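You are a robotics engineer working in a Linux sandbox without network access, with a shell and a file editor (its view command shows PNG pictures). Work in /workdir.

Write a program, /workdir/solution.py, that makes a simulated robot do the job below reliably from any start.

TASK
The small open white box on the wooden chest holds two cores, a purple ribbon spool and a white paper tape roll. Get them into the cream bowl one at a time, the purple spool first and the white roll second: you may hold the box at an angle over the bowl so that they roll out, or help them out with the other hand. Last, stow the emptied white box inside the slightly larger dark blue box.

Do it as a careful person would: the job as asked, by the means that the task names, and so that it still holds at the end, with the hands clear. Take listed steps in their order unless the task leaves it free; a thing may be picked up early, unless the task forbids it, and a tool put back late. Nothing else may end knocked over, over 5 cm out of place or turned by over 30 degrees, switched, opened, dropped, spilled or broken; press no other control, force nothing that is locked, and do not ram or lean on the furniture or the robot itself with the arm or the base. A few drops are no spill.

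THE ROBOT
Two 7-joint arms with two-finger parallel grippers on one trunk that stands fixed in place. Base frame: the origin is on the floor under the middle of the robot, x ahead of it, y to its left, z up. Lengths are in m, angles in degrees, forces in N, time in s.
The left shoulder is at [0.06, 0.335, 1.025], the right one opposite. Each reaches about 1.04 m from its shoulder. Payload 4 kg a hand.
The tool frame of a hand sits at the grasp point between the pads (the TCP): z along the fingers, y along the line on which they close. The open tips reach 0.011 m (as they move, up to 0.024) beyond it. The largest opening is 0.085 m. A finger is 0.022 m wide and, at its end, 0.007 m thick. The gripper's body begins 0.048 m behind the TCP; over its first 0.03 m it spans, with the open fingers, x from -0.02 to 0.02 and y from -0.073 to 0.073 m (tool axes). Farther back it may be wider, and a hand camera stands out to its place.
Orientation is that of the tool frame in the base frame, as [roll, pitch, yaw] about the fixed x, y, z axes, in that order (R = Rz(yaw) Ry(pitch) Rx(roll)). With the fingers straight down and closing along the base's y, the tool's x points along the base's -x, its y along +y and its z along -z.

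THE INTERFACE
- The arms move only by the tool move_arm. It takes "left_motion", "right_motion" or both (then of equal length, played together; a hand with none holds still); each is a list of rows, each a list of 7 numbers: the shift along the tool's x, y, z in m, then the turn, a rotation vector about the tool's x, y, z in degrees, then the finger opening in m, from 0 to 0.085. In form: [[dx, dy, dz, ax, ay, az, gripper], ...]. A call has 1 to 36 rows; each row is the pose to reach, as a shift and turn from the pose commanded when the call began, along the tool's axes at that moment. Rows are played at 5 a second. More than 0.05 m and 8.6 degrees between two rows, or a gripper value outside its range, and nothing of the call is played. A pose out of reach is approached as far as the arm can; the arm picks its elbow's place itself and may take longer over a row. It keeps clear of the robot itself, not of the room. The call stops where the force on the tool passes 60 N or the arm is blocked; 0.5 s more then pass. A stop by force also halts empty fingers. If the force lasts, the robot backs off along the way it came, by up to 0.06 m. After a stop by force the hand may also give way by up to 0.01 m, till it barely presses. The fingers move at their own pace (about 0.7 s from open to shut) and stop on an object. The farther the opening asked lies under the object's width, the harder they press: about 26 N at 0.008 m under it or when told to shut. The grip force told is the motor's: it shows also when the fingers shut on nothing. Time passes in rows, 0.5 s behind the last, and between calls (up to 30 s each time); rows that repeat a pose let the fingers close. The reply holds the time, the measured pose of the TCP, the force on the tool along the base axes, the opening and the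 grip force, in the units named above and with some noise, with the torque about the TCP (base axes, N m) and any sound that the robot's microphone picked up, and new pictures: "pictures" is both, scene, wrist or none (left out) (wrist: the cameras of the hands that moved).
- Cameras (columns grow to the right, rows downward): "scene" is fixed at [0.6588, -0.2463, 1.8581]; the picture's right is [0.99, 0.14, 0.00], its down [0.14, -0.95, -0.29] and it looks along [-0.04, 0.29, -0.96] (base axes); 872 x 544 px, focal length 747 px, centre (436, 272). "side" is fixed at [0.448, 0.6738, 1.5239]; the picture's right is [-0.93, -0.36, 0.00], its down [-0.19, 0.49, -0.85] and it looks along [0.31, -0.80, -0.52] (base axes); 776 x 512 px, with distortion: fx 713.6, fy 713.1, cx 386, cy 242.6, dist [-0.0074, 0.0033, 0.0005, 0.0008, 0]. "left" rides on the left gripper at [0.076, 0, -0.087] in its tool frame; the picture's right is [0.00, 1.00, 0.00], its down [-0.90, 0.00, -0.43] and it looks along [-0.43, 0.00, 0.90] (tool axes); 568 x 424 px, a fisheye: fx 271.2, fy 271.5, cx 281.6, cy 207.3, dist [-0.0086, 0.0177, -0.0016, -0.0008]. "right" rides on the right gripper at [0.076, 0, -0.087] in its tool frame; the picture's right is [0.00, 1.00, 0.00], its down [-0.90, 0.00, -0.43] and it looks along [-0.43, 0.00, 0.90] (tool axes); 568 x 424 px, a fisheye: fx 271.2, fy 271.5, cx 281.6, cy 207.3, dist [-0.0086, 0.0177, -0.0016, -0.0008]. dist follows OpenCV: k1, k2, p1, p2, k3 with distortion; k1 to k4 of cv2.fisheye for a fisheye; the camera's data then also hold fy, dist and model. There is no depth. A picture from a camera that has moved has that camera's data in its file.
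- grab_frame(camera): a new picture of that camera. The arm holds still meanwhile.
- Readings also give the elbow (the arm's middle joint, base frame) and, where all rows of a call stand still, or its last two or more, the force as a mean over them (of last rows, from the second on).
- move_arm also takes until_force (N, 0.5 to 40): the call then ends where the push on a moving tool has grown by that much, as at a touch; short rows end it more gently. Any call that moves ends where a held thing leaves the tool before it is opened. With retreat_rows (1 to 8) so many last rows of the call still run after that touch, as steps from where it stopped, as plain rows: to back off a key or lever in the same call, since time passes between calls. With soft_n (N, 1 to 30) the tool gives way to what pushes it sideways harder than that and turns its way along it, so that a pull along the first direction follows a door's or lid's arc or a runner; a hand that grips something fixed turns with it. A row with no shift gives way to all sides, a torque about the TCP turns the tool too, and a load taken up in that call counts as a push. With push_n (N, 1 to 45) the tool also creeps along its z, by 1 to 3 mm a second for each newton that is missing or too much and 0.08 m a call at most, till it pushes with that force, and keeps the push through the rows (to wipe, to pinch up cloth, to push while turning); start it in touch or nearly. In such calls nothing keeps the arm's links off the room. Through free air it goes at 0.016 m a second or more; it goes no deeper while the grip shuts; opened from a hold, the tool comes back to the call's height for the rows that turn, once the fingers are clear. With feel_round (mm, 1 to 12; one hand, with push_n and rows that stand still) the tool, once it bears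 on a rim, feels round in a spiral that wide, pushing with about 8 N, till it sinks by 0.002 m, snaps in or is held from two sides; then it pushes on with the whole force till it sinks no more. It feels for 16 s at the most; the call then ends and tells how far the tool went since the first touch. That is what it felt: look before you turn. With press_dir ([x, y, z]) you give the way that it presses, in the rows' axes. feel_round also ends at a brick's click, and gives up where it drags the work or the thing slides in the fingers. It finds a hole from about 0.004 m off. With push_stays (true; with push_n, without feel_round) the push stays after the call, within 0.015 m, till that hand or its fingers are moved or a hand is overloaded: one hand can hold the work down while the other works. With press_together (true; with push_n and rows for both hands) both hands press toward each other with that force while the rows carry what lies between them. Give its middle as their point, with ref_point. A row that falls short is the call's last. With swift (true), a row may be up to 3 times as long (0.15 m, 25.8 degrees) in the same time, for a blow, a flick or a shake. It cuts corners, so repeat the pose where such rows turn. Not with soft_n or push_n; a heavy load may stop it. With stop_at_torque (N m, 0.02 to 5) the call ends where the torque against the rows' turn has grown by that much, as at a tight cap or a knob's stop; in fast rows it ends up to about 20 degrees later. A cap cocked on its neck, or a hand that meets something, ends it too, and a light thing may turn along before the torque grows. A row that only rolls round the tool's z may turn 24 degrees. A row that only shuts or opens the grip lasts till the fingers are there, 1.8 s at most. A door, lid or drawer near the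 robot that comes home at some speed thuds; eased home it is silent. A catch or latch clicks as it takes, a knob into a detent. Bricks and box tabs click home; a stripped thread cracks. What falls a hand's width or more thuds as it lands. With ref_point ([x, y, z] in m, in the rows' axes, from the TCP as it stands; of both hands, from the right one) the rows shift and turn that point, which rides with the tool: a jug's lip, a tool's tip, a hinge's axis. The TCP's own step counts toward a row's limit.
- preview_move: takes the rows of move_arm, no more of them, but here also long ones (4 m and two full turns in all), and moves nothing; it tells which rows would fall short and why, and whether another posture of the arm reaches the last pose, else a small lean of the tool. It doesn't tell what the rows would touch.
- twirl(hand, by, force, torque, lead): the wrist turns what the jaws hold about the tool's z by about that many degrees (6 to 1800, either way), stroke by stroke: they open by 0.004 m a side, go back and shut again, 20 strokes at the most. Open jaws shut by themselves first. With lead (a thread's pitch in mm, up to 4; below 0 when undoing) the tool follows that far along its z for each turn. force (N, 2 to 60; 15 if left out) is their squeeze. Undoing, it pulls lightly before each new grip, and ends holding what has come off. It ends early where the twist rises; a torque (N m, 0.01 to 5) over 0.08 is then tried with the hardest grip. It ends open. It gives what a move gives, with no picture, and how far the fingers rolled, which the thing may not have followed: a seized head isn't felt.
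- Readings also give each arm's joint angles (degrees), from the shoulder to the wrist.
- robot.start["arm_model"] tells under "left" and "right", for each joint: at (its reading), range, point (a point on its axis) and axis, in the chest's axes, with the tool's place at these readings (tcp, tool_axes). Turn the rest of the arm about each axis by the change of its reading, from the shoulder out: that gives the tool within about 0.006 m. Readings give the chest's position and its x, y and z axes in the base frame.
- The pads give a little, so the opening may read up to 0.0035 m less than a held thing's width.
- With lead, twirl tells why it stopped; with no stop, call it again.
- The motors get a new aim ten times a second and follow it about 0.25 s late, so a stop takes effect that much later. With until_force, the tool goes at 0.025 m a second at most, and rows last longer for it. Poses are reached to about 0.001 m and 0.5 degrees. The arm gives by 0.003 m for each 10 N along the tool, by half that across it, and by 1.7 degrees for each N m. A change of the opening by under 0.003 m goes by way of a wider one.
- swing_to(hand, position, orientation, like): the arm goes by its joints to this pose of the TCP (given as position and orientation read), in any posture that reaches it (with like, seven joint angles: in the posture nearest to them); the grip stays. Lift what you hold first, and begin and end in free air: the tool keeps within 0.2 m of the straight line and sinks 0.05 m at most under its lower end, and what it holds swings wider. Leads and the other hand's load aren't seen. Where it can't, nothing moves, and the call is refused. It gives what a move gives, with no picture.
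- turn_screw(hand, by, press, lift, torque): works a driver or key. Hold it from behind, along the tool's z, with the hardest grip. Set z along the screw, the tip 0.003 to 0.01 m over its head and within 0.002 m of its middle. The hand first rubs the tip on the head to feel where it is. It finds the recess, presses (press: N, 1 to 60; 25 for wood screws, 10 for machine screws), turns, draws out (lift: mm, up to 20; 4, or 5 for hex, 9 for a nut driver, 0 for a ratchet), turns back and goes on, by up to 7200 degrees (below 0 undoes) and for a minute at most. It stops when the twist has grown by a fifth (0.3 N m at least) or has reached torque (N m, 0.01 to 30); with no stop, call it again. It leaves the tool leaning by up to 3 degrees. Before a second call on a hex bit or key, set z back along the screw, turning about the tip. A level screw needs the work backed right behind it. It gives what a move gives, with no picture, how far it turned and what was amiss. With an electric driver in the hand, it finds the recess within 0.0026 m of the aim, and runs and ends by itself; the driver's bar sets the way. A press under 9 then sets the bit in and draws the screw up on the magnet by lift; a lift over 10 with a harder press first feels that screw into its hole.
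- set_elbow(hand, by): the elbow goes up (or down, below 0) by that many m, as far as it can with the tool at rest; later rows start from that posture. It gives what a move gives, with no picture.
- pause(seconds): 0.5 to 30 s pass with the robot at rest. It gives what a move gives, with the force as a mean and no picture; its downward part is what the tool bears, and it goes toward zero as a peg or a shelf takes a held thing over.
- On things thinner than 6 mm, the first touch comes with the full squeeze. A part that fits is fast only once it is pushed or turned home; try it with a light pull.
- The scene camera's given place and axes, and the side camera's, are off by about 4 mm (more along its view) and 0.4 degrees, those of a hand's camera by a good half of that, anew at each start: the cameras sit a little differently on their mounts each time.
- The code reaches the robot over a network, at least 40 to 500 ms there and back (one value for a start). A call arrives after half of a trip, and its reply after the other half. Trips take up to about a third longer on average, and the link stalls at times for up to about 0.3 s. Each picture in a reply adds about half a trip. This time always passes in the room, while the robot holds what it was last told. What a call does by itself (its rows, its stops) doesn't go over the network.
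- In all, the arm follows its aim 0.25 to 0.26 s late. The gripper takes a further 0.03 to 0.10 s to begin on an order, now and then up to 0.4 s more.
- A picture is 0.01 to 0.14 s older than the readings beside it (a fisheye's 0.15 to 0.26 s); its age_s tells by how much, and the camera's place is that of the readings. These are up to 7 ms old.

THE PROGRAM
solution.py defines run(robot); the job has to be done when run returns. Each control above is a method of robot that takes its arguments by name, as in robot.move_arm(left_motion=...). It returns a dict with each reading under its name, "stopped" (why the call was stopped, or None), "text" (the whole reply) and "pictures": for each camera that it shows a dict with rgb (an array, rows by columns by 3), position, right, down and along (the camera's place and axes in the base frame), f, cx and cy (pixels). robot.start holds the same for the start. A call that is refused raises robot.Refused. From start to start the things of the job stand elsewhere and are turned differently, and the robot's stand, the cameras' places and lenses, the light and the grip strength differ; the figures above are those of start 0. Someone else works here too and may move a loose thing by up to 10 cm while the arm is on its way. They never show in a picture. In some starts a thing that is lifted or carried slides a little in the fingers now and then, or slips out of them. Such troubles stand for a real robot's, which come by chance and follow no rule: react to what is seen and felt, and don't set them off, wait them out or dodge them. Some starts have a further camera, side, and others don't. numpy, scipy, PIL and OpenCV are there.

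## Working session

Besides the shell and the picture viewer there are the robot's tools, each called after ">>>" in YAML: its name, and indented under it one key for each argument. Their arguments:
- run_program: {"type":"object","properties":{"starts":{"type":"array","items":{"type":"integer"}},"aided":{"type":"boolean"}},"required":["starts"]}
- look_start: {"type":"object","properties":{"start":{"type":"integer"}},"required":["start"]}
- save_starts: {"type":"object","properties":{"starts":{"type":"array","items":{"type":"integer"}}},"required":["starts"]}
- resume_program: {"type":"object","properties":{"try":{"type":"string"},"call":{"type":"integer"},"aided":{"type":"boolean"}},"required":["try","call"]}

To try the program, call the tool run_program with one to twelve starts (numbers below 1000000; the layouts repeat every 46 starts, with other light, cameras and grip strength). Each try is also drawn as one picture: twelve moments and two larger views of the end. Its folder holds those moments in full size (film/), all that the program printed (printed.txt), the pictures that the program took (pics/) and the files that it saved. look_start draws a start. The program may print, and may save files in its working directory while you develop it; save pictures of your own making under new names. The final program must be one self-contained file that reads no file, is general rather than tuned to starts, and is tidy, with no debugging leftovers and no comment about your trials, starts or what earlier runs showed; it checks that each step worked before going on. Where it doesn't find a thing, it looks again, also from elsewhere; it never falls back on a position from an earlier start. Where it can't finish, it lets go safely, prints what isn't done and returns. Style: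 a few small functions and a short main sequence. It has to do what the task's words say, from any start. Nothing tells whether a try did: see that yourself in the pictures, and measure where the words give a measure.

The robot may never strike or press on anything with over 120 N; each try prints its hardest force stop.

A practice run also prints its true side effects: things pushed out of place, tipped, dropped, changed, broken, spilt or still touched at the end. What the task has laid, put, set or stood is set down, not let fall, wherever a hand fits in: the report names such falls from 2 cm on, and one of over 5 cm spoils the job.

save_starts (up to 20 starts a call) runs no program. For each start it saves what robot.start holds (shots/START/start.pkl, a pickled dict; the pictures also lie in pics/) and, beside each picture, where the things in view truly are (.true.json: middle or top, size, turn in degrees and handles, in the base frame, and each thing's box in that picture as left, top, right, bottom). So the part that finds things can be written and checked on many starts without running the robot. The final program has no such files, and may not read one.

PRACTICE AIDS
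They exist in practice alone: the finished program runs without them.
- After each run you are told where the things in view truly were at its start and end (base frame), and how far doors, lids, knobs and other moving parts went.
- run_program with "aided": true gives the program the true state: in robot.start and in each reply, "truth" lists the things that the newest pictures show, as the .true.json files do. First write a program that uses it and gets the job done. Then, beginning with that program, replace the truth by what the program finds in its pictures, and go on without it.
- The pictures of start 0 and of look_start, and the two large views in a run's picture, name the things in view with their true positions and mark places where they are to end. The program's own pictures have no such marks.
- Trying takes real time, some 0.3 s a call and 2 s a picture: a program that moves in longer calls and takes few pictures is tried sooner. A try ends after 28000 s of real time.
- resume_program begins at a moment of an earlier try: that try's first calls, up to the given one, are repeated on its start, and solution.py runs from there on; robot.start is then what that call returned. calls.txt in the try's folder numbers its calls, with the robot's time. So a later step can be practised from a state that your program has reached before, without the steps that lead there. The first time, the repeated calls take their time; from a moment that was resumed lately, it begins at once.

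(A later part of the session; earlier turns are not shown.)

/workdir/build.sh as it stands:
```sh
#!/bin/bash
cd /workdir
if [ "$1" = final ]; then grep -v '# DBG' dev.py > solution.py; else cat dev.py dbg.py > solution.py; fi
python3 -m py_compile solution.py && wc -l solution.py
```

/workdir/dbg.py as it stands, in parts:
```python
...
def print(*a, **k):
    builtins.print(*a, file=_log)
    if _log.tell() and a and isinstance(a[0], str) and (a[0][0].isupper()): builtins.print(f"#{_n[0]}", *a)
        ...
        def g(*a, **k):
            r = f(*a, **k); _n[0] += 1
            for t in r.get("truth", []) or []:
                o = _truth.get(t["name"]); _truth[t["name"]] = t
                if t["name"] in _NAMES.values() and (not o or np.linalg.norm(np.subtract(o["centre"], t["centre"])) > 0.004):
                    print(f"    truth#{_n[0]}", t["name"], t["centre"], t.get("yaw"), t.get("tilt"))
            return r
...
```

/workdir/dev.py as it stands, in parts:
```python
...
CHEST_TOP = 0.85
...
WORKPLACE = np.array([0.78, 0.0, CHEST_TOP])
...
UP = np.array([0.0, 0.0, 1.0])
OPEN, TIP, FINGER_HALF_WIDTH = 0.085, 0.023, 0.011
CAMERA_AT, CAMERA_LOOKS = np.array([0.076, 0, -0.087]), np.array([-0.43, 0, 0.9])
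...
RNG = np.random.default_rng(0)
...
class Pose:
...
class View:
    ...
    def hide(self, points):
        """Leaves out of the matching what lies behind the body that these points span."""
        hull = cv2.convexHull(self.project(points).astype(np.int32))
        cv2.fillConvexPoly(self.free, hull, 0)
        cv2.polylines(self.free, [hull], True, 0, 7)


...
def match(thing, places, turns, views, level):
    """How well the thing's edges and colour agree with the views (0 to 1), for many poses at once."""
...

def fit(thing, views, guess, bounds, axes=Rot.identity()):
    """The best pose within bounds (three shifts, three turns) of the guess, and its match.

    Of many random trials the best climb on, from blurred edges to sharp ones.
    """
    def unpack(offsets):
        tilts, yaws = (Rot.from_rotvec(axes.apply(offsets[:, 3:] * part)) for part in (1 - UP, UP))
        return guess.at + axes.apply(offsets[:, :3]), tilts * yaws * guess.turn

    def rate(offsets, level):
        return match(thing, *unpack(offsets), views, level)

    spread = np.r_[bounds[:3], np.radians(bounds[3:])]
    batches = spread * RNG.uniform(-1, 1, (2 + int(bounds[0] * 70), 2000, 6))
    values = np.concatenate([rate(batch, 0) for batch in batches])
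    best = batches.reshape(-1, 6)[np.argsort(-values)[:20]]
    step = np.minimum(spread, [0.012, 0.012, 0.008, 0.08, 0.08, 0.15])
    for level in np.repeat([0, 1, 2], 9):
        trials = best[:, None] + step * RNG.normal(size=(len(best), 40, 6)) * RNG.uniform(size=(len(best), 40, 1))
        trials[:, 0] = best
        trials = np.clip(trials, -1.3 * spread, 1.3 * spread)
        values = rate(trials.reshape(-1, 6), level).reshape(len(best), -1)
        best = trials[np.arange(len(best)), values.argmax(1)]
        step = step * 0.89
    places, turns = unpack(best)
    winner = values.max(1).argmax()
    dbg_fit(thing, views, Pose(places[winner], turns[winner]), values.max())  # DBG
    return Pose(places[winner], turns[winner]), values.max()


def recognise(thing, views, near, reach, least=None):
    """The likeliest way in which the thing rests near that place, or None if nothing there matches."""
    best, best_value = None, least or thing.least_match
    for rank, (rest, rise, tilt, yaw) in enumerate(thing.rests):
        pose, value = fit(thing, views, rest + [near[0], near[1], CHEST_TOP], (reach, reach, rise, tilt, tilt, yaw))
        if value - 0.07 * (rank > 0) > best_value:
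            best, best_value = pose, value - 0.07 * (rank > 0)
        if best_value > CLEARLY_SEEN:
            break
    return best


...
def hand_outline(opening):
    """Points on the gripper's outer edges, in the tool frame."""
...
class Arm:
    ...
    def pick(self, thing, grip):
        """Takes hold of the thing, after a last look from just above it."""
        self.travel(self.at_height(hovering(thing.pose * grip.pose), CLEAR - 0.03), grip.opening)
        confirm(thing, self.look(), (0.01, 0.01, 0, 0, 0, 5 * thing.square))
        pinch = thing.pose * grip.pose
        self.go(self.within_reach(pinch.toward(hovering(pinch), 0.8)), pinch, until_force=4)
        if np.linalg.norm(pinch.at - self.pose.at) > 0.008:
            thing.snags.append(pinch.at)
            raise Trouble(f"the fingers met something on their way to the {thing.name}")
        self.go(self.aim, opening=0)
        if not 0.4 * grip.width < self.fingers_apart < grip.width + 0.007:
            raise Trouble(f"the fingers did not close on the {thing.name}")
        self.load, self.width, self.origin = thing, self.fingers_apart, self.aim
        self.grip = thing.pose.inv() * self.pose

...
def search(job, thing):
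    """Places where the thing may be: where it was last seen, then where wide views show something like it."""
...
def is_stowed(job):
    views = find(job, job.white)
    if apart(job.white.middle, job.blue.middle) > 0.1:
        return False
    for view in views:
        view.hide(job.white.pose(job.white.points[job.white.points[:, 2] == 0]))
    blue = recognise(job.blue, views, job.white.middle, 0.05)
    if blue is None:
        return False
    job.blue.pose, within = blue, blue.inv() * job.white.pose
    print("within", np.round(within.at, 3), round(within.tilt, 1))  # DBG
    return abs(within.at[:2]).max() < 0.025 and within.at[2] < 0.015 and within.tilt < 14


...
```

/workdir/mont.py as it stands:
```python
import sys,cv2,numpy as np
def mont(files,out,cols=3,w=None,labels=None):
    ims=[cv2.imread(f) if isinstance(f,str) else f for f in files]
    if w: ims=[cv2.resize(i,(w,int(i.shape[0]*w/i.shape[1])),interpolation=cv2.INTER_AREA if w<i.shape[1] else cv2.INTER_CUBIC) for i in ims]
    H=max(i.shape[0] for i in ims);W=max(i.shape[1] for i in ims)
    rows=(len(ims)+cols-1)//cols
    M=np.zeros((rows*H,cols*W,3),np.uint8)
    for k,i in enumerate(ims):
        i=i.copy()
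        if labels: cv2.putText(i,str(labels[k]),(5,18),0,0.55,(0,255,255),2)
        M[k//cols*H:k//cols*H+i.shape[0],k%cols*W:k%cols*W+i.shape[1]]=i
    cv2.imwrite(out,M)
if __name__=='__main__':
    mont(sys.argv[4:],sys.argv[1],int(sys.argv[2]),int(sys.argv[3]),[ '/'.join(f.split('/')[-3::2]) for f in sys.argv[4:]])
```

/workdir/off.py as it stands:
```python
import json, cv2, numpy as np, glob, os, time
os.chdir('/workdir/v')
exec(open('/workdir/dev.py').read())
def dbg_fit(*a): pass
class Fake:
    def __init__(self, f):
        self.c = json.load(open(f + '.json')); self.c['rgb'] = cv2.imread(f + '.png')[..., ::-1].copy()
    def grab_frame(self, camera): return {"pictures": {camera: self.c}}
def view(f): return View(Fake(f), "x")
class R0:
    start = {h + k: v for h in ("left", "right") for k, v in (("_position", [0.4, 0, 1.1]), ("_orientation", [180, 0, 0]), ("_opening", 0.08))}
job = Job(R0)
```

```bash
cd /workdir && sed -n '/mv#068/,$p;' runs/026_start105/log.txt | cut -c1-220 | head -5; tail -62 runs/026_start105/log.txt | cut -c1-220
```

```text
  fit#65 measure_load/confirm white box v0.60 [ 0.851 -0.084  1.05 ] tilt 3.1 yaw 31 err [2 4 7] tilt* 2 yawerr 0.3
  fit#65 stow/confirm blue box v0.56 [0.869 0.001 0.913] tilt 2.5 yaw 31 err [2 3 6] tilt* 2 yawerr 0.2
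  fit#65 stow/confirm blue box v0.56 [0.869 0.001 0.913] tilt 2.5 yaw 31 err [2 3 6] tilt* 2 yawerr 0.2
    truth#66 small white gift box [0.857, 0.0, 1.024] -149.0 2
mv#66 t162.6 r [0.821 0.046 1.065] e[0 0 0] 0.2 F[0.6, 0.3, -0.8] o0.0027 g17.9 j4:30 
  fit#67 measure_load/confirm white box v0.62 [0.859 0.004 1.031] tilt 2.7 yaw 31 err [2 4 7] tilt* 2 yawerr 0.3
  fit#67 measure_load/confirm white box v0.61 [0.859 0.004 1.03 ] tilt 2.6 yaw 31 err [2 4 6] tilt* 2 yawerr 0.3
mv#68 t165.0 r [0.824 0.046 1.064] e[-1  0  1] 0.2 F[-0.2, 0.8, -0.6] o0.0027 g17.7 j4:29 
    truth#69 small white gift box [0.867, -0.004, 0.913] -150.0 8
    truth#69 small blue gift box [0.871, -0.002, 0.905] 30.0 1
mv#69 t170.2 r [0.835 0.036 0.962] e[-1  0 13] 0.3 F[-0.1, 0.4, 1.3] o0.0027 g17.6 j4:40 3 stopped in row 9 (right hand): the force on the tool changed by as much as was asked; the commanded pose now lies on the row's li
short [-0.     0.001  0.001]
    truth#71 small blue gift box [0.867, -0.002, 0.905] 28.0 1
mv#71 t171.6 r [0.835 0.036 0.963] e[0 0 0] 0.4 F[0.4, 0.6, 0.7] o0.0074 g0.2 j4:41 
    truth#72 small white gift box [0.858, -0.003, 0.907] -152.0 7
mv#72 t173.5 r [0.834 0.035 1.014] e[ 1 -1 -1] 0.2 F[-0.1, -0.3, -0.8] o0.0074 g0.0 j4:34 
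    truth#73 small white gift box [0.863, -0.002, 0.907] -153.0 6
mv#73 t175.2 r [ 0.806 -0.002  1.081] e[ 0 -2  1] 0.4 F[-0.5, -0.1, -1.0] o0.0853 g0.1 j4:33 
mv#75 t176.8 r [ 0.828 -0.054  1.08 ] e[0 0 0] 0.3 F[0.1, 0.5, 0.5] o0.0853 g0.2 j4:33 
  fit#76 find/recognise white box v0.40 [0.87  0.006 0.894] tilt 0.0 yaw 29 err [  7   8 -14] tilt* 6 yawerr 2.6
  fit#76 find/recognise white box v0.63 [0.866 0.001 0.917] tilt 9.7 yaw 26 err [ 3  3 10] tilt* 6 yawerr 0.5
  fit#76 is_stowed/recognise blue box v0.61 [ 0.864 -0.007  0.911] tilt 6.6 yaw 26 err [-5 -2  4] tilt* 2 yawerr 0.3
within [-0.006  0.008 -0.005] 15.0
stow right 1 46 [ 0.02   0.057 -0.02 ] 0.028 -0.0051 -1 0
stow right 1 46 [ 0.02   0.057 -0.02 ] 0.028 -0.0051 -1 0
mv#77 t184.3 r [0.8   0.039 1.03 ] e[ 1  1 -2] 0.4 F[0.3, 0.3, 0.4] o0.0236 g0.1 j4:70 
  fit#78 pick/confirm white box v0.66 [0.864 0.002 0.917] tilt 9.7 yaw 27 err [ 1  4 10] tilt* 6 yawerr 1.0
  fit#78 pick/confirm white box v0.66 [0.864 0.002 0.917] tilt 9.7 yaw 27 err [ 1  4 10] tilt* 6 yawerr 1.0
mv#79 t190.2 r [0.835 0.055 0.95 ] e[ 0  0 -2] 0.2 F[0.0, -0.7, -0.2] o0.0236 g0.0 j4:66 4
    truth#80 small blue gift box [0.87, -0.008, 0.911] 26.0 4
mv#80 t196.2 r [0.835 0.055 0.95 ] e[ 0  0 -1] 0.2 F[0.6, 0.1, 0.7] o0.0059 g22.9 j4:66 
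    truth#81 small white gift box [0.866, -0.007, 1.04] -154.0 6
    truth#81 small blue gift box [0.874, -0.014, 1.041] 26.0 4
mv#81 t198.2 r [0.839 0.049 1.08 ] e[ 4 -6 -2] 0.5 F[1.9, -4.4, -4.0] o0.0059 g23.0 j4:53 
Trouble: the right arm did not get to its goal: out of reach
    truth#82 small white gift box [0.861, 0.0, 1.062] -153.0 5
    truth#82 small blue gift box [0.869, -0.007, 1.063] 26.0 4
mv#82 t199.8 r [0.834 0.056 1.103] e[-2  1  1] 0.4 F[0.8, -4.1, -4.6] o0.0059 g23.1 j4:51 
    truth#83 small white gift box [0.862, 0.004, 0.912] -153.0 6
    truth#83 small blue gift box [0.87, -0.002, 0.913] 27.0 4
mv#83 t206.7 r [0.833 0.06  0.952] e[-2  5  1] 0.5 F[0.7, 0.2, -0.6] o0.0059 g23.2 j4:65 3
    truth#84 small white gift box [0.865, 0.007, 0.91] -150.0 7
    truth#84 small blue gift box [0.873, 0.002, 0.91] 30.0 4
mv#84 t207.9 r [0.833 0.06  0.953] e[-1  4  2] 0.5 F[-0.3, 1.7, -0.7] o0.0112 g0.3 j4:65 
    truth#85 small white gift box [0.864, 0.008, 0.914] -150.0 12
    truth#85 small blue gift box [0.867, 0.001, 0.913] 30.0 6
mv#85 t209.7 r [0.833 0.059 1.017] e[-1  1  2] 0.1 F[-0.2, 0.6, 0.0] o0.0112 g0.1 j4:61 
mv#86 t211.7 r [0.796 0.013 1.082] e[-1  2  1] 0.1 F[0.2, 0.2, -0.3] o0.0853 g0.0 j4:29 
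mv#88 t213.4 r [ 0.819 -0.041  1.08 ] e[-1  2 -2] 0.1 F[0.5, 0.1, 0.4] o0.0853 g0.2 j4:29 
  fit#89 find/recognise white box v0.39 [0.861 0.002 0.894] tilt 0.0 yaw 28 err [ -3  -6 -21] tilt* 12 yawerr -1.8
  fit#89 find/recognise white box v0.63 [0.867 0.009 0.924] tilt 11.5 yaw 30 err [ 3  1 10] tilt* 12 yawerr -0.0
  fit#89 is_stowed/recognise blue box v0.62 [ 0.864 -0.001  0.917] tilt 4.4 yaw 29 err [-3 -2  4] tilt* 6 yawerr -1.2
within [-0.003  0.007 -0.003] 13.5
mv#90 t219.3 r [0.795 0.02  1.082] e[-2  2  0] 0.1 F[0.9, 0.3, 0.8] o0.0853 g0.1 j4:28 
mv#92 t220.9 r [ 0.82  -0.036  1.082] e[0 0 0] 0.1 F[-0.3, -0.1, -0.8] o0.0853 g0.0 j4:27 
  fit#93 find/recognise white box v0.40 [0.856 0.01  0.894] tilt 0.0 yaw 31 err [ -8   2 -21] tilt* 12 yawerr 0.7
  fit#93 find/recognise white box v0.64 [0.866 0.01  0.924] tilt 11.5 yaw 30 err [ 2  2 10] tilt* 12 yawerr 0.2
  fit#93 is_stowed/recognise blue box v0.63 [0.869 0.009 0.908] tilt 9.5 yaw 30 err [ 2  8 -5] tilt* 6 yawerr 0.5
within [0.    0.006 0.006] 5.2
back [ 0.    -0.008  0.   ] 1.0
mv#94 t229.8 r [ 0.381 -0.302  1.151] e[ 1 -1  1] 0.3 F[0.8, 0.0, 0.7] o0.0853 g0.1 j4:102 
Done.
```

```bash
cd /workdir && sed -n 56,66p runs/026_start112/log.txt | cut -c1-200; sed -n 38,46p runs/026_start112/calls.txt | cut -c1-150; cat > t17.py <<'E'
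exec(open('/workdir/off.py').read())
import sys
v = view('/workdir/runs/026_start112/pics/043_left')
b = job.bowl
xs = np.arange(0.62,0.70,0.002); ys=np.arange(-0.17,-0.09,0.002)
P = np.array([(x,y,CHEST_TOP+b.height) for x in xs for y in ys])
for level in range(3):
    s = match(b, P, Rot.identity(len(P)), [v], level)
    i = np.argsort(-s)[:4]
    print(level, [(P[k][:2].round(3).tolist(), round(float(s[k]),2)) for k in i], 'at true', s[np.argmin(np.linalg.norm(P[:,:2]-[0.66,-0.133],axis=1))].round(2))
cv2.imwrite('/workdir/v/e.png', cv2.resize(np.hstack([np.clip(np.linalg.norm(e,axis=2)*200,0,255) for e in v.edges[1:]]),None,fx=1.3,fy=1.3))
E
python3 t17.py
```

```text
mv#37 t108.1 l [0.632 0.045 0.892] e[-1  1  0] 0.2 F[0.3, -0.2, 0.2] o0.0242 g0.0 j4:51 4
mv#38 t109.7 l [0.632 0.045 0.892] e[-1  1  0] 0.1 F[0.8, 0.7, 0.5] o0.0118 g32.7 j4:51 
down -8.3
    truth#39 white tape roll [0.619, 0.026, 0.995] 180.0 0
mv#39 t112.1 l [0.634 0.043 1.016] e[ 1 -1  1] 0.1 F[-0.1, -0.1, -1.0] o0.0118 g33.1 j4:30 
    truth#40 white tape roll [0.634, -0.111, 0.992] 150.0 14
mv#40 t114.5 l [ 0.65  -0.099  1.016] e[1 0 1] 0.2 F[0.9, 0.6, 0.0] o0.0114 g33.1 j4:25 
  fit#41 move_core/recognise bowl v0.30 [ 0.648 -0.122  0.888] tilt 0.0 yaw 0 err [-10  10   0] tilt* 0
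Trouble: the white roll could not be set down in the bowl
    truth#42 white tape roll [0.618, 0.027, 1.029] 177.0 1
mv#42 t118.6 l [0.632 0.045 1.052] e[0 0 0] 0.4 F[1.0, -0.3, 0.6] o0.0114 g32.9 j4:25 
38 109.7 s move_arm
39 112.1 s move_arm
40 114.5 s move_arm
41 114.8 s grab_frame
42 118.6 s move_arm
43 126.0 s move_arm
44 127.6 s move_arm
45 130.0 s move_arm
46 132.2 s move_arm
0 [([0.66, -0.132], 0.94), ([0.658, -0.132], 0.94), ([0.66, -0.134], 0.94), ([0.658, -0.134], 0.94)] at true 0.94
1 [([0.66, -0.134], 0.88), ([0.66, -0.132], 0.88), ([0.658, -0.132], 0.86), ([0.658, -0.134], 0.86)] at true 0.88
2 [([0.66, -0.134], 0.72), ([0.66, -0.132], 0.64), ([0.658, -0.134], 0.63), ([0.658, -0.132], 0.56)] at true 0.72[ WARN:0@0.372] global loadsave.cpp:1063 imwrite_ Unsupported depth image for selected encoder is fallbacked to CV_8U.
```

```bash
cd /workdir && cat > t17.py <<'E'
exec(open('/workdir/off.py').read())
import sys
for n in ('040','043','045'):
    v = view('/workdir/runs/026_start112/pics/%s_left'%n)
    print(n, v.eye, v.camera.get('age_s'))
    b = job.bowl
    for k in range(3):
        p, s = fit(b,[v], Pose([0.66,-0.133,CHEST_TOP+b.height]), (0.12,0.12,0,0,0,0))
        print('  ', p.at.round(3), round(s,2))
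E
python3 t17.py; python3 mont.py v/m.png 2 700 runs/026_start112/pics/043_left.png runs/026_start112/pics/040_left.png
```

```text
040 [ 0.6646 -0.1816  1.1379] 0.198
   [ 0.66  -0.133  0.926] 0.69
   [ 0.66  -0.133  0.926] 0.69
   [ 0.66  -0.133  0.926] 0.69
043 [0.6474 0.042  1.1403] 0.189
   [ 0.66  -0.134  0.926] 0.72
   [ 0.66  -0.134  0.926] 0.72
   [ 0.66  -0.134  0.926] 0.72
045 [ 0.6202 -0.0118  1.1389] 0.2
   [ 0.66  -0.134  0.926] 0.7
   [ 0.66  -0.134  0.926] 0.7
   [ 0.66  -0.134  0.926] 0.7
```

View /workdir/v/m.png

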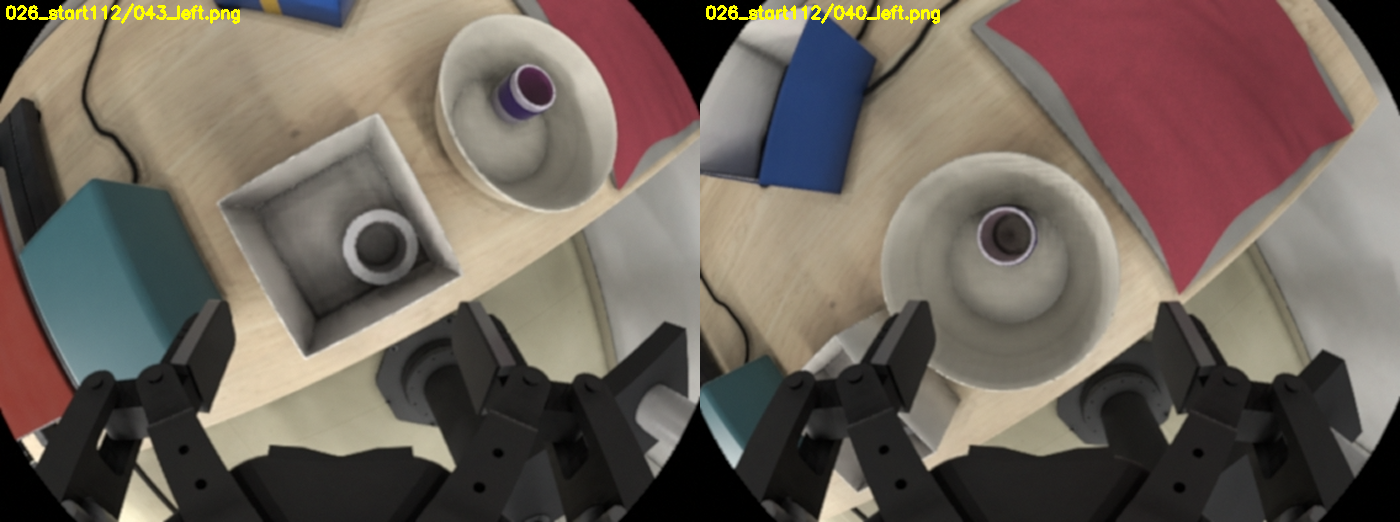

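```bash
cd /workdir && cat > t17.py <<'E'
exec(open('/workdir/off.py').read())
import sys
v = view('/workdir/runs/026_start112/pics/055_left')
b = job.bowl
xs = np.arange(0.62,0.70,0.001); ys=np.arange(-0.17,-0.09,0.001)
P = np.array([(x,y,CHEST_TOP+b.height) for x in xs for y in ys])
for level in range(3):
    s = match(b, P, Rot.identity(len(P)), [v], level)
    i = np.argsort(-s)[:4]
    print(level, [(P[k][:2].round(3).tolist(), round(float(s[k]),2)) for k in i], 'at true', s[np.argmin(np.linalg.norm(P[:,:2]-[0.66,-0.133],axis=1))].round(2))
cv2.imwrite('/workdir/v/e.png', cv2.resize(np.hstack([np.clip(np.linalg.norm(e,axis=2)*200,0,255) for e in v.edges[1:]]).astype(np.uint8),None,fx=1.3,fy=1.3))
E
python3 t17.py
```

```text
0 [([0.665, -0.147], 0.54), ([0.665, -0.146], 0.54), ([0.665, -0.148], 0.54), ([0.649, -0.125], 0.54)] at true 0.53
1 [([0.66, -0.134], 0.51), ([0.66, -0.133], 0.51), ([0.659, -0.134], 0.51), ([0.659, -0.133], 0.5)] at true 0.51
2 [([0.66, -0.134], 0.47), ([0.66, -0.133], 0.44), ([0.659, -0.134], 0.4), ([0.661, -0.134], 0.38)] at true 0.44
```

View /workdir/v/e.png

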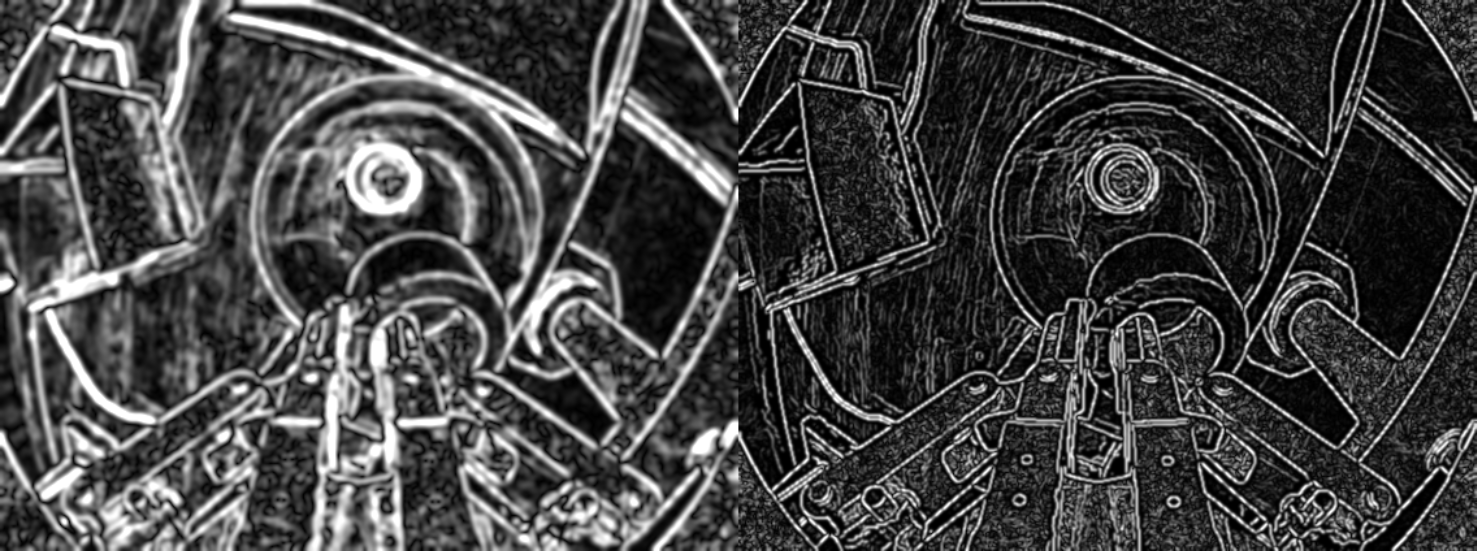

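```bash
cd /workdir && ls *.py; cat t12.py | head -40; grep -c "fit#" runs/02[3-6]_*/log.txt | head -50 | tr '\n' ' '; cat runs/026_start112/pics/055_left.json | head -c 900; echo; head -12 runs/026_start112/calls.txt; ls runs/026_start112/pics/*.png | wc -l
```

```text
crop.py
dbg.py
dev.py
dev_old1.py
dev_old2.py
dev_old3.py
drop.py
ds.py
geo.py
mont.py
off.py
off_old.py
rel.py
solution.py
summ.py
t1.py
t10.py
t11.py
t12.py
t13.py
t14.py
t15.py
t16.py
t17.py
t2.py
t3.py
t4.py
t5.py
t6.py
t6o.py
t7.py
t8.py
t9.py
tab.py
vis.py
import glob,re,sys,numpy as np,collections
D=collections.defaultdict(list)
for f in sorted(sum([glob.glob(f'/workdir/runs/{a}_*/log.txt') for a in sys.argv[1:]],[])):
    last=None;k=0
    for l in open(f):
        m=re.match(r'\s+fit#(\d+) (\S+) (.*) v(\S+) \[.*\] tilt (\S+) yaw \S+ err \[\s*(\S+)\s+(\S+)\s+(\S+)\] tilt\* (\S+)',l)
        if not m: continue
        key=(m[1],m[2],m[3]); k=k+1 if key==last else 0; last=key
        e=np.array([int(m[i]) for i in (6,7,8)]); ok=np.abs(e[:2]).max()<(12 if 'survey' in m[2] else 7) and abs(e[2])<10 and abs((float(m[5])-float(m[9])+90)%180-90)<10
        D[(m[3],m[2].replace('/recognise',''),k,ok)].append((float(m[4]),f.split('/')[-2][:3]+'_'+f.split('start')[1].split('/')[0]+'#'+m[1]))
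for k in sorted(D):
    v=sorted(D[k]); a=np.array([x[0] for x in v])
    print(k,len(v),'min %.2f p10 %.2f med %.2f max %.2f'%(a[0],np.percentile(a,10),np.median(a),a[-1]), v[0][1] if k[3] else v[-1][1])
runs/023_start92/log.txt:0 runs/024_start96/log.txt:0 runs/025_start96/log.txt:13 runs/026_start104/log.txt:41 runs/026_start105/log.txt:42 runs/026_start106/log.txt:37 runs/026_start107/log.txt:37 runs/026_start108/log.txt:37 runs/026_start109/log.txt:39 runs/026_start110/log.txt:41 runs/026_start111/log.txt:41 runs/026_start112/log.txt:46 runs/026_start113/log.txt:39 runs/026_start114/log.txt:41 runs/026_start119/log.txt:37 {"position": [0.66, -0.1558, 1.116], "right": [-0.9145, -0.3859, -0.1214], "down": [-0.4042, 0.8848, 0.232], "along": [0.0179, 0.2612, -0.9652], "f": 271.2, "cx": 281.6, "cy": 207.3, "fy": 271.5, "dist": [-0.0086, 0.0177, -0.0016, -0.0008], "model": "fisheye", "age_s": 0.204}
1 8.4 s swing_to
2 17.1 s swing_to
3 17.4 s grab_frame
4 25.5 s move_arm
5 25.8 s grab_frame
6 27.6 s move_arm
7 27.9 s grab_frame
8 31.6 s move_arm
9 31.9 s grab_frame
10 33.7 s move_arm
11 34.1 s grab_frame
12 38.6 s move_arm
39
```

```bash
cd /workdir && cat > t18.py <<'E'
import sys,re
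exec(open('/workdir/off.py').read())
src=open('/workdir/dev.py').read()
fsrc=src[src.index('def fit('):src.index('def recognise')]
OLD='RNG.normal(size=(len(best), 40, 6)) * RNG.uniform(size=(len(best), 40, 1))'
variants={'old':fsrc}
assert OLD in fsrc
variants['tail']=fsrc.replace(OLD,'RNG.normal(size=(len(best), 40, 6)) * RNG.lognormal(-0.8, 1.0, (len(best), 40, 1))')
fits={}
for k,s in variants.items():
    exec(s); fits[k]=fit
T={t.name:t for t in (job.white,job.blue,job.bowl,job.spool,job.roll)}
def load(d,n,opening):
    calls=[int(l.split()[0]) for l in open(d+'/calls.txt') if 'grab_frame' in l]
    pics=[p[:-4] for p in sorted(glob.glob(d+'/pics/*.png')) if '/000_' not in p]
    f=pics[calls.index(n)]; v=view(f)
    if 'scene' not in f and 'side' not in f:
        M=np.array([[0,1,0],[-0.9,0,-0.43],[-0.43,0,0.9]])
        R=Rot.from_matrix(v.axes.T@M); pose=Pose(v.eye-R.apply(CAMERA_AT),R)
        outline=hand_outline(opening)
        for side,(back,front) in itertools.product((1,-1),((-0.03,TIP),(-0.06,-0.015))):
            v.hide(pose(outline[(outline[:,1]*side>=0)&(outline[:,2]>back)&(outline[:,2]<=front)]))
    return v
import collections
res=collections.defaultdict(list)
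what=sys.argv[1].split(',')
for d in sorted(sum([glob.glob(f'/workdir/runs/{a}') for a in sys.argv[2:]],[])):
    op=0.085; seen=set()
    for l in open(d+'/log.txt'):
        m=re.search(r' o(0\.\d+) g',l)
        if m: op=float(m[1])
        m=re.match(r'\s+fit#(\d+) (\S+)/recognise (.*) v(\S+) \[\s*(\S+)\s+(\S+)\s+(\S+)\s*\] tilt (\S+) yaw \S+ err \[\s*(\S+)\s+(\S+)\s+(\S+)\]',l)
        if not m or m[2] not in what or (m[1],m[3]) in seen: continue
        seen.add((m[1],m[3]))
        n=int(m[1]); th=T[m[3]]; true=np.array([float(m[i]) for i in (5,6,7)])-np.array([int(m[i]) for i in (9,10,11)])/1000
        try: views=[load(d,k,op) for k in ((n-2,n) if m[2] in('find','notice') else (n,))]
        except Exception as e: continue
        near,reach=(WORKPLACE,0.38) if m[2]=='survey' else (true+RNG.uniform(-0.02,0.02,3),0.12)
        row=[]
        for k in fits:
            vals=[]
            def fit(*a):
                r=fits[k](*a); vals.append(r[1]); return r
            p=recognise(th,views,near,reach)
            e=np.inf if p is None else np.linalg.norm((p(UP*-th.height/2)-true)[:2])*1000
            res[(m[2],m[3],k)].append((max(vals),e)); row.append((round(max(vals),2),round(e,1)))
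        if abs(row[0][0]-row[1][0])>0.04 or max(r[1] for r in row)>10: print(d[-12:],n,m[2],m[3],row,flush=True)
for k in sorted(res):
    a=np.array(res[k]); print(k,len(a),'val mean %.3f min %.2f'%(a[:,0].mean(),a[:,0].min()),'err med %.1f max %.1f'%(np.median(a[:,1]),a[:,1].max()))
E
(time python3 t18.py move_core '026_*' '01[5-9]_*' '02[1-2]_*' > v/a.txt 2>&1) 2>&1 | grep real & (time timeout 560 python3 t18.py find,survey '026_start10[4-9]' > v/b.txt 2>&1) 2>&1 | grep real; wait; cat v/a.txt v/b.txt
```

```text
real	1m15.148s
real	4m52.348s
026_start112 41 move_core bowl [(np.float64(0.3), inf), (np.float64(0.6), np.float64(2.6))]
('move_core', 'bowl', 'old') 97 val mean 0.595 min 0.30 err med 3.0 max inf
('move_core', 'bowl', 'tail') 97 val mean 0.598 min 0.43 err med 3.0 max 6.4
026_start104 3 survey white box [(np.float64(0.63), np.float64(10.3)), (np.float64(0.63), np.float64(10.2))]
026_start104 3 survey bowl [(np.float64(0.8), np.float64(12.4)), (np.float64(0.8), np.float64(12.4))]
026_start104 3 survey blue box [(np.float64(0.7), np.float64(11.8)), (np.float64(0.69), np.float64(11.1))]
026_start107 79 find white box [(np.float64(0.6), np.float64(3.3)), (np.float64(0.67), np.float64(0.1))]
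('find', 'blue box', 'old') 6 val mean 0.667 min 0.61 err med 3.8 max 6.9
('find', 'blue box', 'tail') 6 val mean 0.667 min 0.62 err med 3.6 max 6.8
('find', 'bowl', 'old') 6 val mean 0.660 min 0.54 err med 2.2 max 4.9
('find', 'bowl', 'tail') 6 val mean 0.660 min 0.54 err med 2.2 max 4.8
('find', 'purple spool', 'old') 12 val mean 0.729 min 0.63 err med 2.3 max 4.4
('find', 'purple spool', 'tail') 12 val mean 0.729 min 0.63 err med 2.3 max 4.4
('find', 'white box', 'old') 25 val mean 0.641 min 0.56 err med 2.6 max 5.0
('find', 'white box', 'tail') 25 val mean 0.646 min 0.59 err med 2.9 max 5.1
('find', 'white roll', 'old') 12 val mean 0.757 min 0.72 err med 2.4 max 4.3
('find', 'white roll', 'tail') 12 val mean 0.757 min 0.72 err med 2.4 max 4.3
('survey', 'blue box', 'old') 6 val mean 0.718 min 0.69 err med 6.3 max 11.8
('survey', 'blue box', 'tail') 6 val mean 0.720 min 0.69 err med 6.1 max 11.1
('survey', 'bowl', 'old') 6 val mean 0.807 min 0.79 err med 5.3 max 12.4
('survey', 'bowl', 'tail') 6 val mean 0.807 min 0.79 err med 5.3 max 12.4
('survey', 'white box', 'old') 6 val mean 0.700 min 0.63 err med 5.4 max 10.3
('survey', 'white box', 'tail') 6 val mean 0.700 min 0.63 err med 5.4 max 10.2
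```

```bash
cd /workdir && cat > t19.py <<'E'
import glob,re,collections
D=collections.defaultdict(list)
for f in sorted(glob.glob('/workdir/runs/0[12]*/log.txt')):
    kind=None
    for l in open(f):
        if l.startswith('grip '): kind='core w=%s'%l.split()[4]
        if l.startswith('stow '): kind='box'
        if l.startswith('slide '): kind='both'
        m=re.search(r' o(0\.\d+) g(\S+)',l)
        if m and kind and float(m[2])>8:
            D[kind].append((float(m[1]),f.split('/')[-2])); kind=None
for k,v in D.items():
    v.sort(); print(k,len(v),v[:2],v[-4:])
E
python3 t19.py; grep -h "^within" runs/02[0-6]*/log.txt | sort | awk '{print}' | tr '\n' ';' | cut -c1-3000
```

```text
core w=0.0071 4 [(0.0072, '012_start12'), (0.0076, '012_start1')] [(0.0072, '012_start12'), (0.0076, '012_start1'), (0.009, '012_start22'), (0.01, '012_start0')]
core w=0.0118 4 [(0.0111, '012_start22'), (0.0116, '012_start1')] [(0.0111, '012_start22'), (0.0116, '012_start1'), (0.0117, '012_start0'), (0.0117, '012_start12')]
box 87 [(0.0024, '020_start96'), (0.0025, '013_start13')] [(0.0031, '015_start25'), (0.0031, '019_start52'), (0.0032, '026_start109'), (0.0059, '026_start105')]
core w=0.0068 81 [(0.0065, '020_start102'), (0.0066, '019_start53')] [(0.01, '013_start14'), (0.01, '013_start3'), (0.0104, '019_start50'), (0.0107, '013_start13')]
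core w=0.0122 76 [(0.0108, '015_start17'), (0.0108, '018_start28')] [(0.0118, '026_start112'), (0.0118, '026_start114'), (0.0119, '018_start32'), (0.0121, '019_start58')]
core w=0.052 1 [(0.0309, '019_start49')] [(0.0309, '019_start49')]
core w=0.042 1 [(0.0468, '019_start49')] [(0.0468, '019_start49')]
both 2 [(0.0058, '025_start96'), (0.0061, '025_start96')] [(0.0058, '025_start96'), (0.0061, '025_start96')]
within [ 0.001  0.002 -0.011] 11.8;within [ 0.001 -0.002 -0.001] 5.4;within [ 0.001 -0.003 -0.004] 1.3;within [ 0.002  0.    -0.014] 3.7;within [ 0.002  0.004 -0.007] 1.4;within [ 0.002  0.007 -0.007] 4.8;within [ 0.002 -0.009  0.005] 7.0;within [ 0.003  0.005 -0.01 ] 3.7;within [ 0.006 -0.001 -0.008] 4.0;within [ 0.009  0.008 -0.007] 0.1;within [ 0.01   0.012 -0.016] 3.1;within [ 0.011 -0.007 -0.001] 5.6;within [-0.001 -0.002 -0.003] 2.5;within [-0.001 -0.005  0.002] 5.7;within [-0.001 -0.006 -0.002] 2.9;within [-0.002  0.002  0.003] 5.8;within [-0.002  0.005  0.003] 4.1;within [-0.002 -0.001 -0.003] 7.7;within [-0.002 -0.013  0.009] 10.2;within [-0.003  0.007 -0.003] 13.5;within [-0.004  0.001 -0.011] 4.1;within [-0.004  0.005 -0.003] 2.0;within [-0.004  0.005 -0.003] 2.5;within [-0.004 -0.002 -0.009] 2.6;within [-0.005  0.001  0.003] 2.8;within [-0.005  0.004 -0.   ] 10.2;within [-0.006  0.001  0.003] 4.6;within [-0.006  0.008 -0.005] 15.0;within [-0.006 -0.003 -0.005] 1.3;within [-0.006 -0.005  0.003] 3.0;within [-0.007 -0.005 -0.002] 9.0;within [-0.007 -0.006 -0.009] 5.7;within [-0.008  0.004 -0.008] 3.4;within [-0.008 -0.004 -0.006] 12.7;within [-0.008 -0.01  -0.005] 3.8;within [-0.009 -0.001  0.002] 8.2;within [-0.009 -0.006 -0.009] 8.4;within [-0.011  0.006 -0.02 ] 0.9;within [-0.014  0.002 -0.005] 13.6;within [-0.014 -0.003  0.011] 2.3;within [0.    0.006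 0.006] 5.2;within [0.004 0.002 0.   ] 3.6;
```

```bash
cd /workdir && cp dev.py dev_old4.py && python3 - <<'E'
s=open('dev.py').read()
def rep(a,b):
    global s
    assert s.count(a)==1,a
    s=s.replace(a,b)
rep("""        trials = best[:, None] + step * RNG.normal(size=(len(best), 40, 6)) * RNG.uniform(size=(len(best), 40, 1))
""","""        trials = best[:, None] + step * RNG.normal(size=(len(best), 40, 6)) * RNG.lognormal(-0.8, 1, (len(best), 40, 1))
""")
rep("Of many random trials the best climb on, from blurred edges to sharp ones.","Of many random trials the best climb on, from blurred edges to sharp ones, with a long leap now and then.")
rep("self.fingers_apart < grip.width + 0.007:","self.fingers_apart < min(1.75 * grip.width, grip.width + 0.007):")
rep("within.at[2] < 0.015 and within.tilt < 14","within.at[2] < 0.02 and within.tilt < 22")
open('dev.py','w').write(s)
E
./build.sh; awk 'length>125 && !/DBG/{print FILENAME": "FNR": "length}' dev.py; cat summ.py
```

```text
841 solution.py
dev.py: 163: 138
dev.py: 166: 126
dev.py: 312: 127
import sys,re,glob,numpy as np
for d in sorted(sum([glob.glob(f'/workdir/runs/{a}_*') for a in sys.argv[1:]],[]), key=lambda d:(d.split('_start')[0],int(d.split('start')[-1]))):
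    L=open(d+'/log.txt').read().split('\n')
    def tr(name): return [(int(m[1]),np.array(eval(m[2])),float(m[3]),float(m[4])) for l in L for m in [re.match(r'\s+truth#(\d+) '+name+r' (\[.*\]) (\S+) (\S+)',l)] if m]
    b=tr('small blue gift box'); w=tr('scrap bowl')
    f=lambda b:f"{1000*np.linalg.norm((b[-1][1]-b[0][1])[:2]):.0f}mm/{(b[-1][2]-b[0][2]+180)%360-180:.0f}°" if b else '-'
    t=[l for l in L if l.startswith('mv#')][-1].split()[1]
    within=[l[7:] for l in L if l.startswith('within')]
    print(d.split('/')[-1],t,'blue',f(b),f"last#{b[-1][0]}" if b else '','bowl',f(w).split('/')[0],'tries',sum(l.startswith('short') for l in L),within[-1] if within else '',[l[:90] for l in L if l[:1].isupper()])
```

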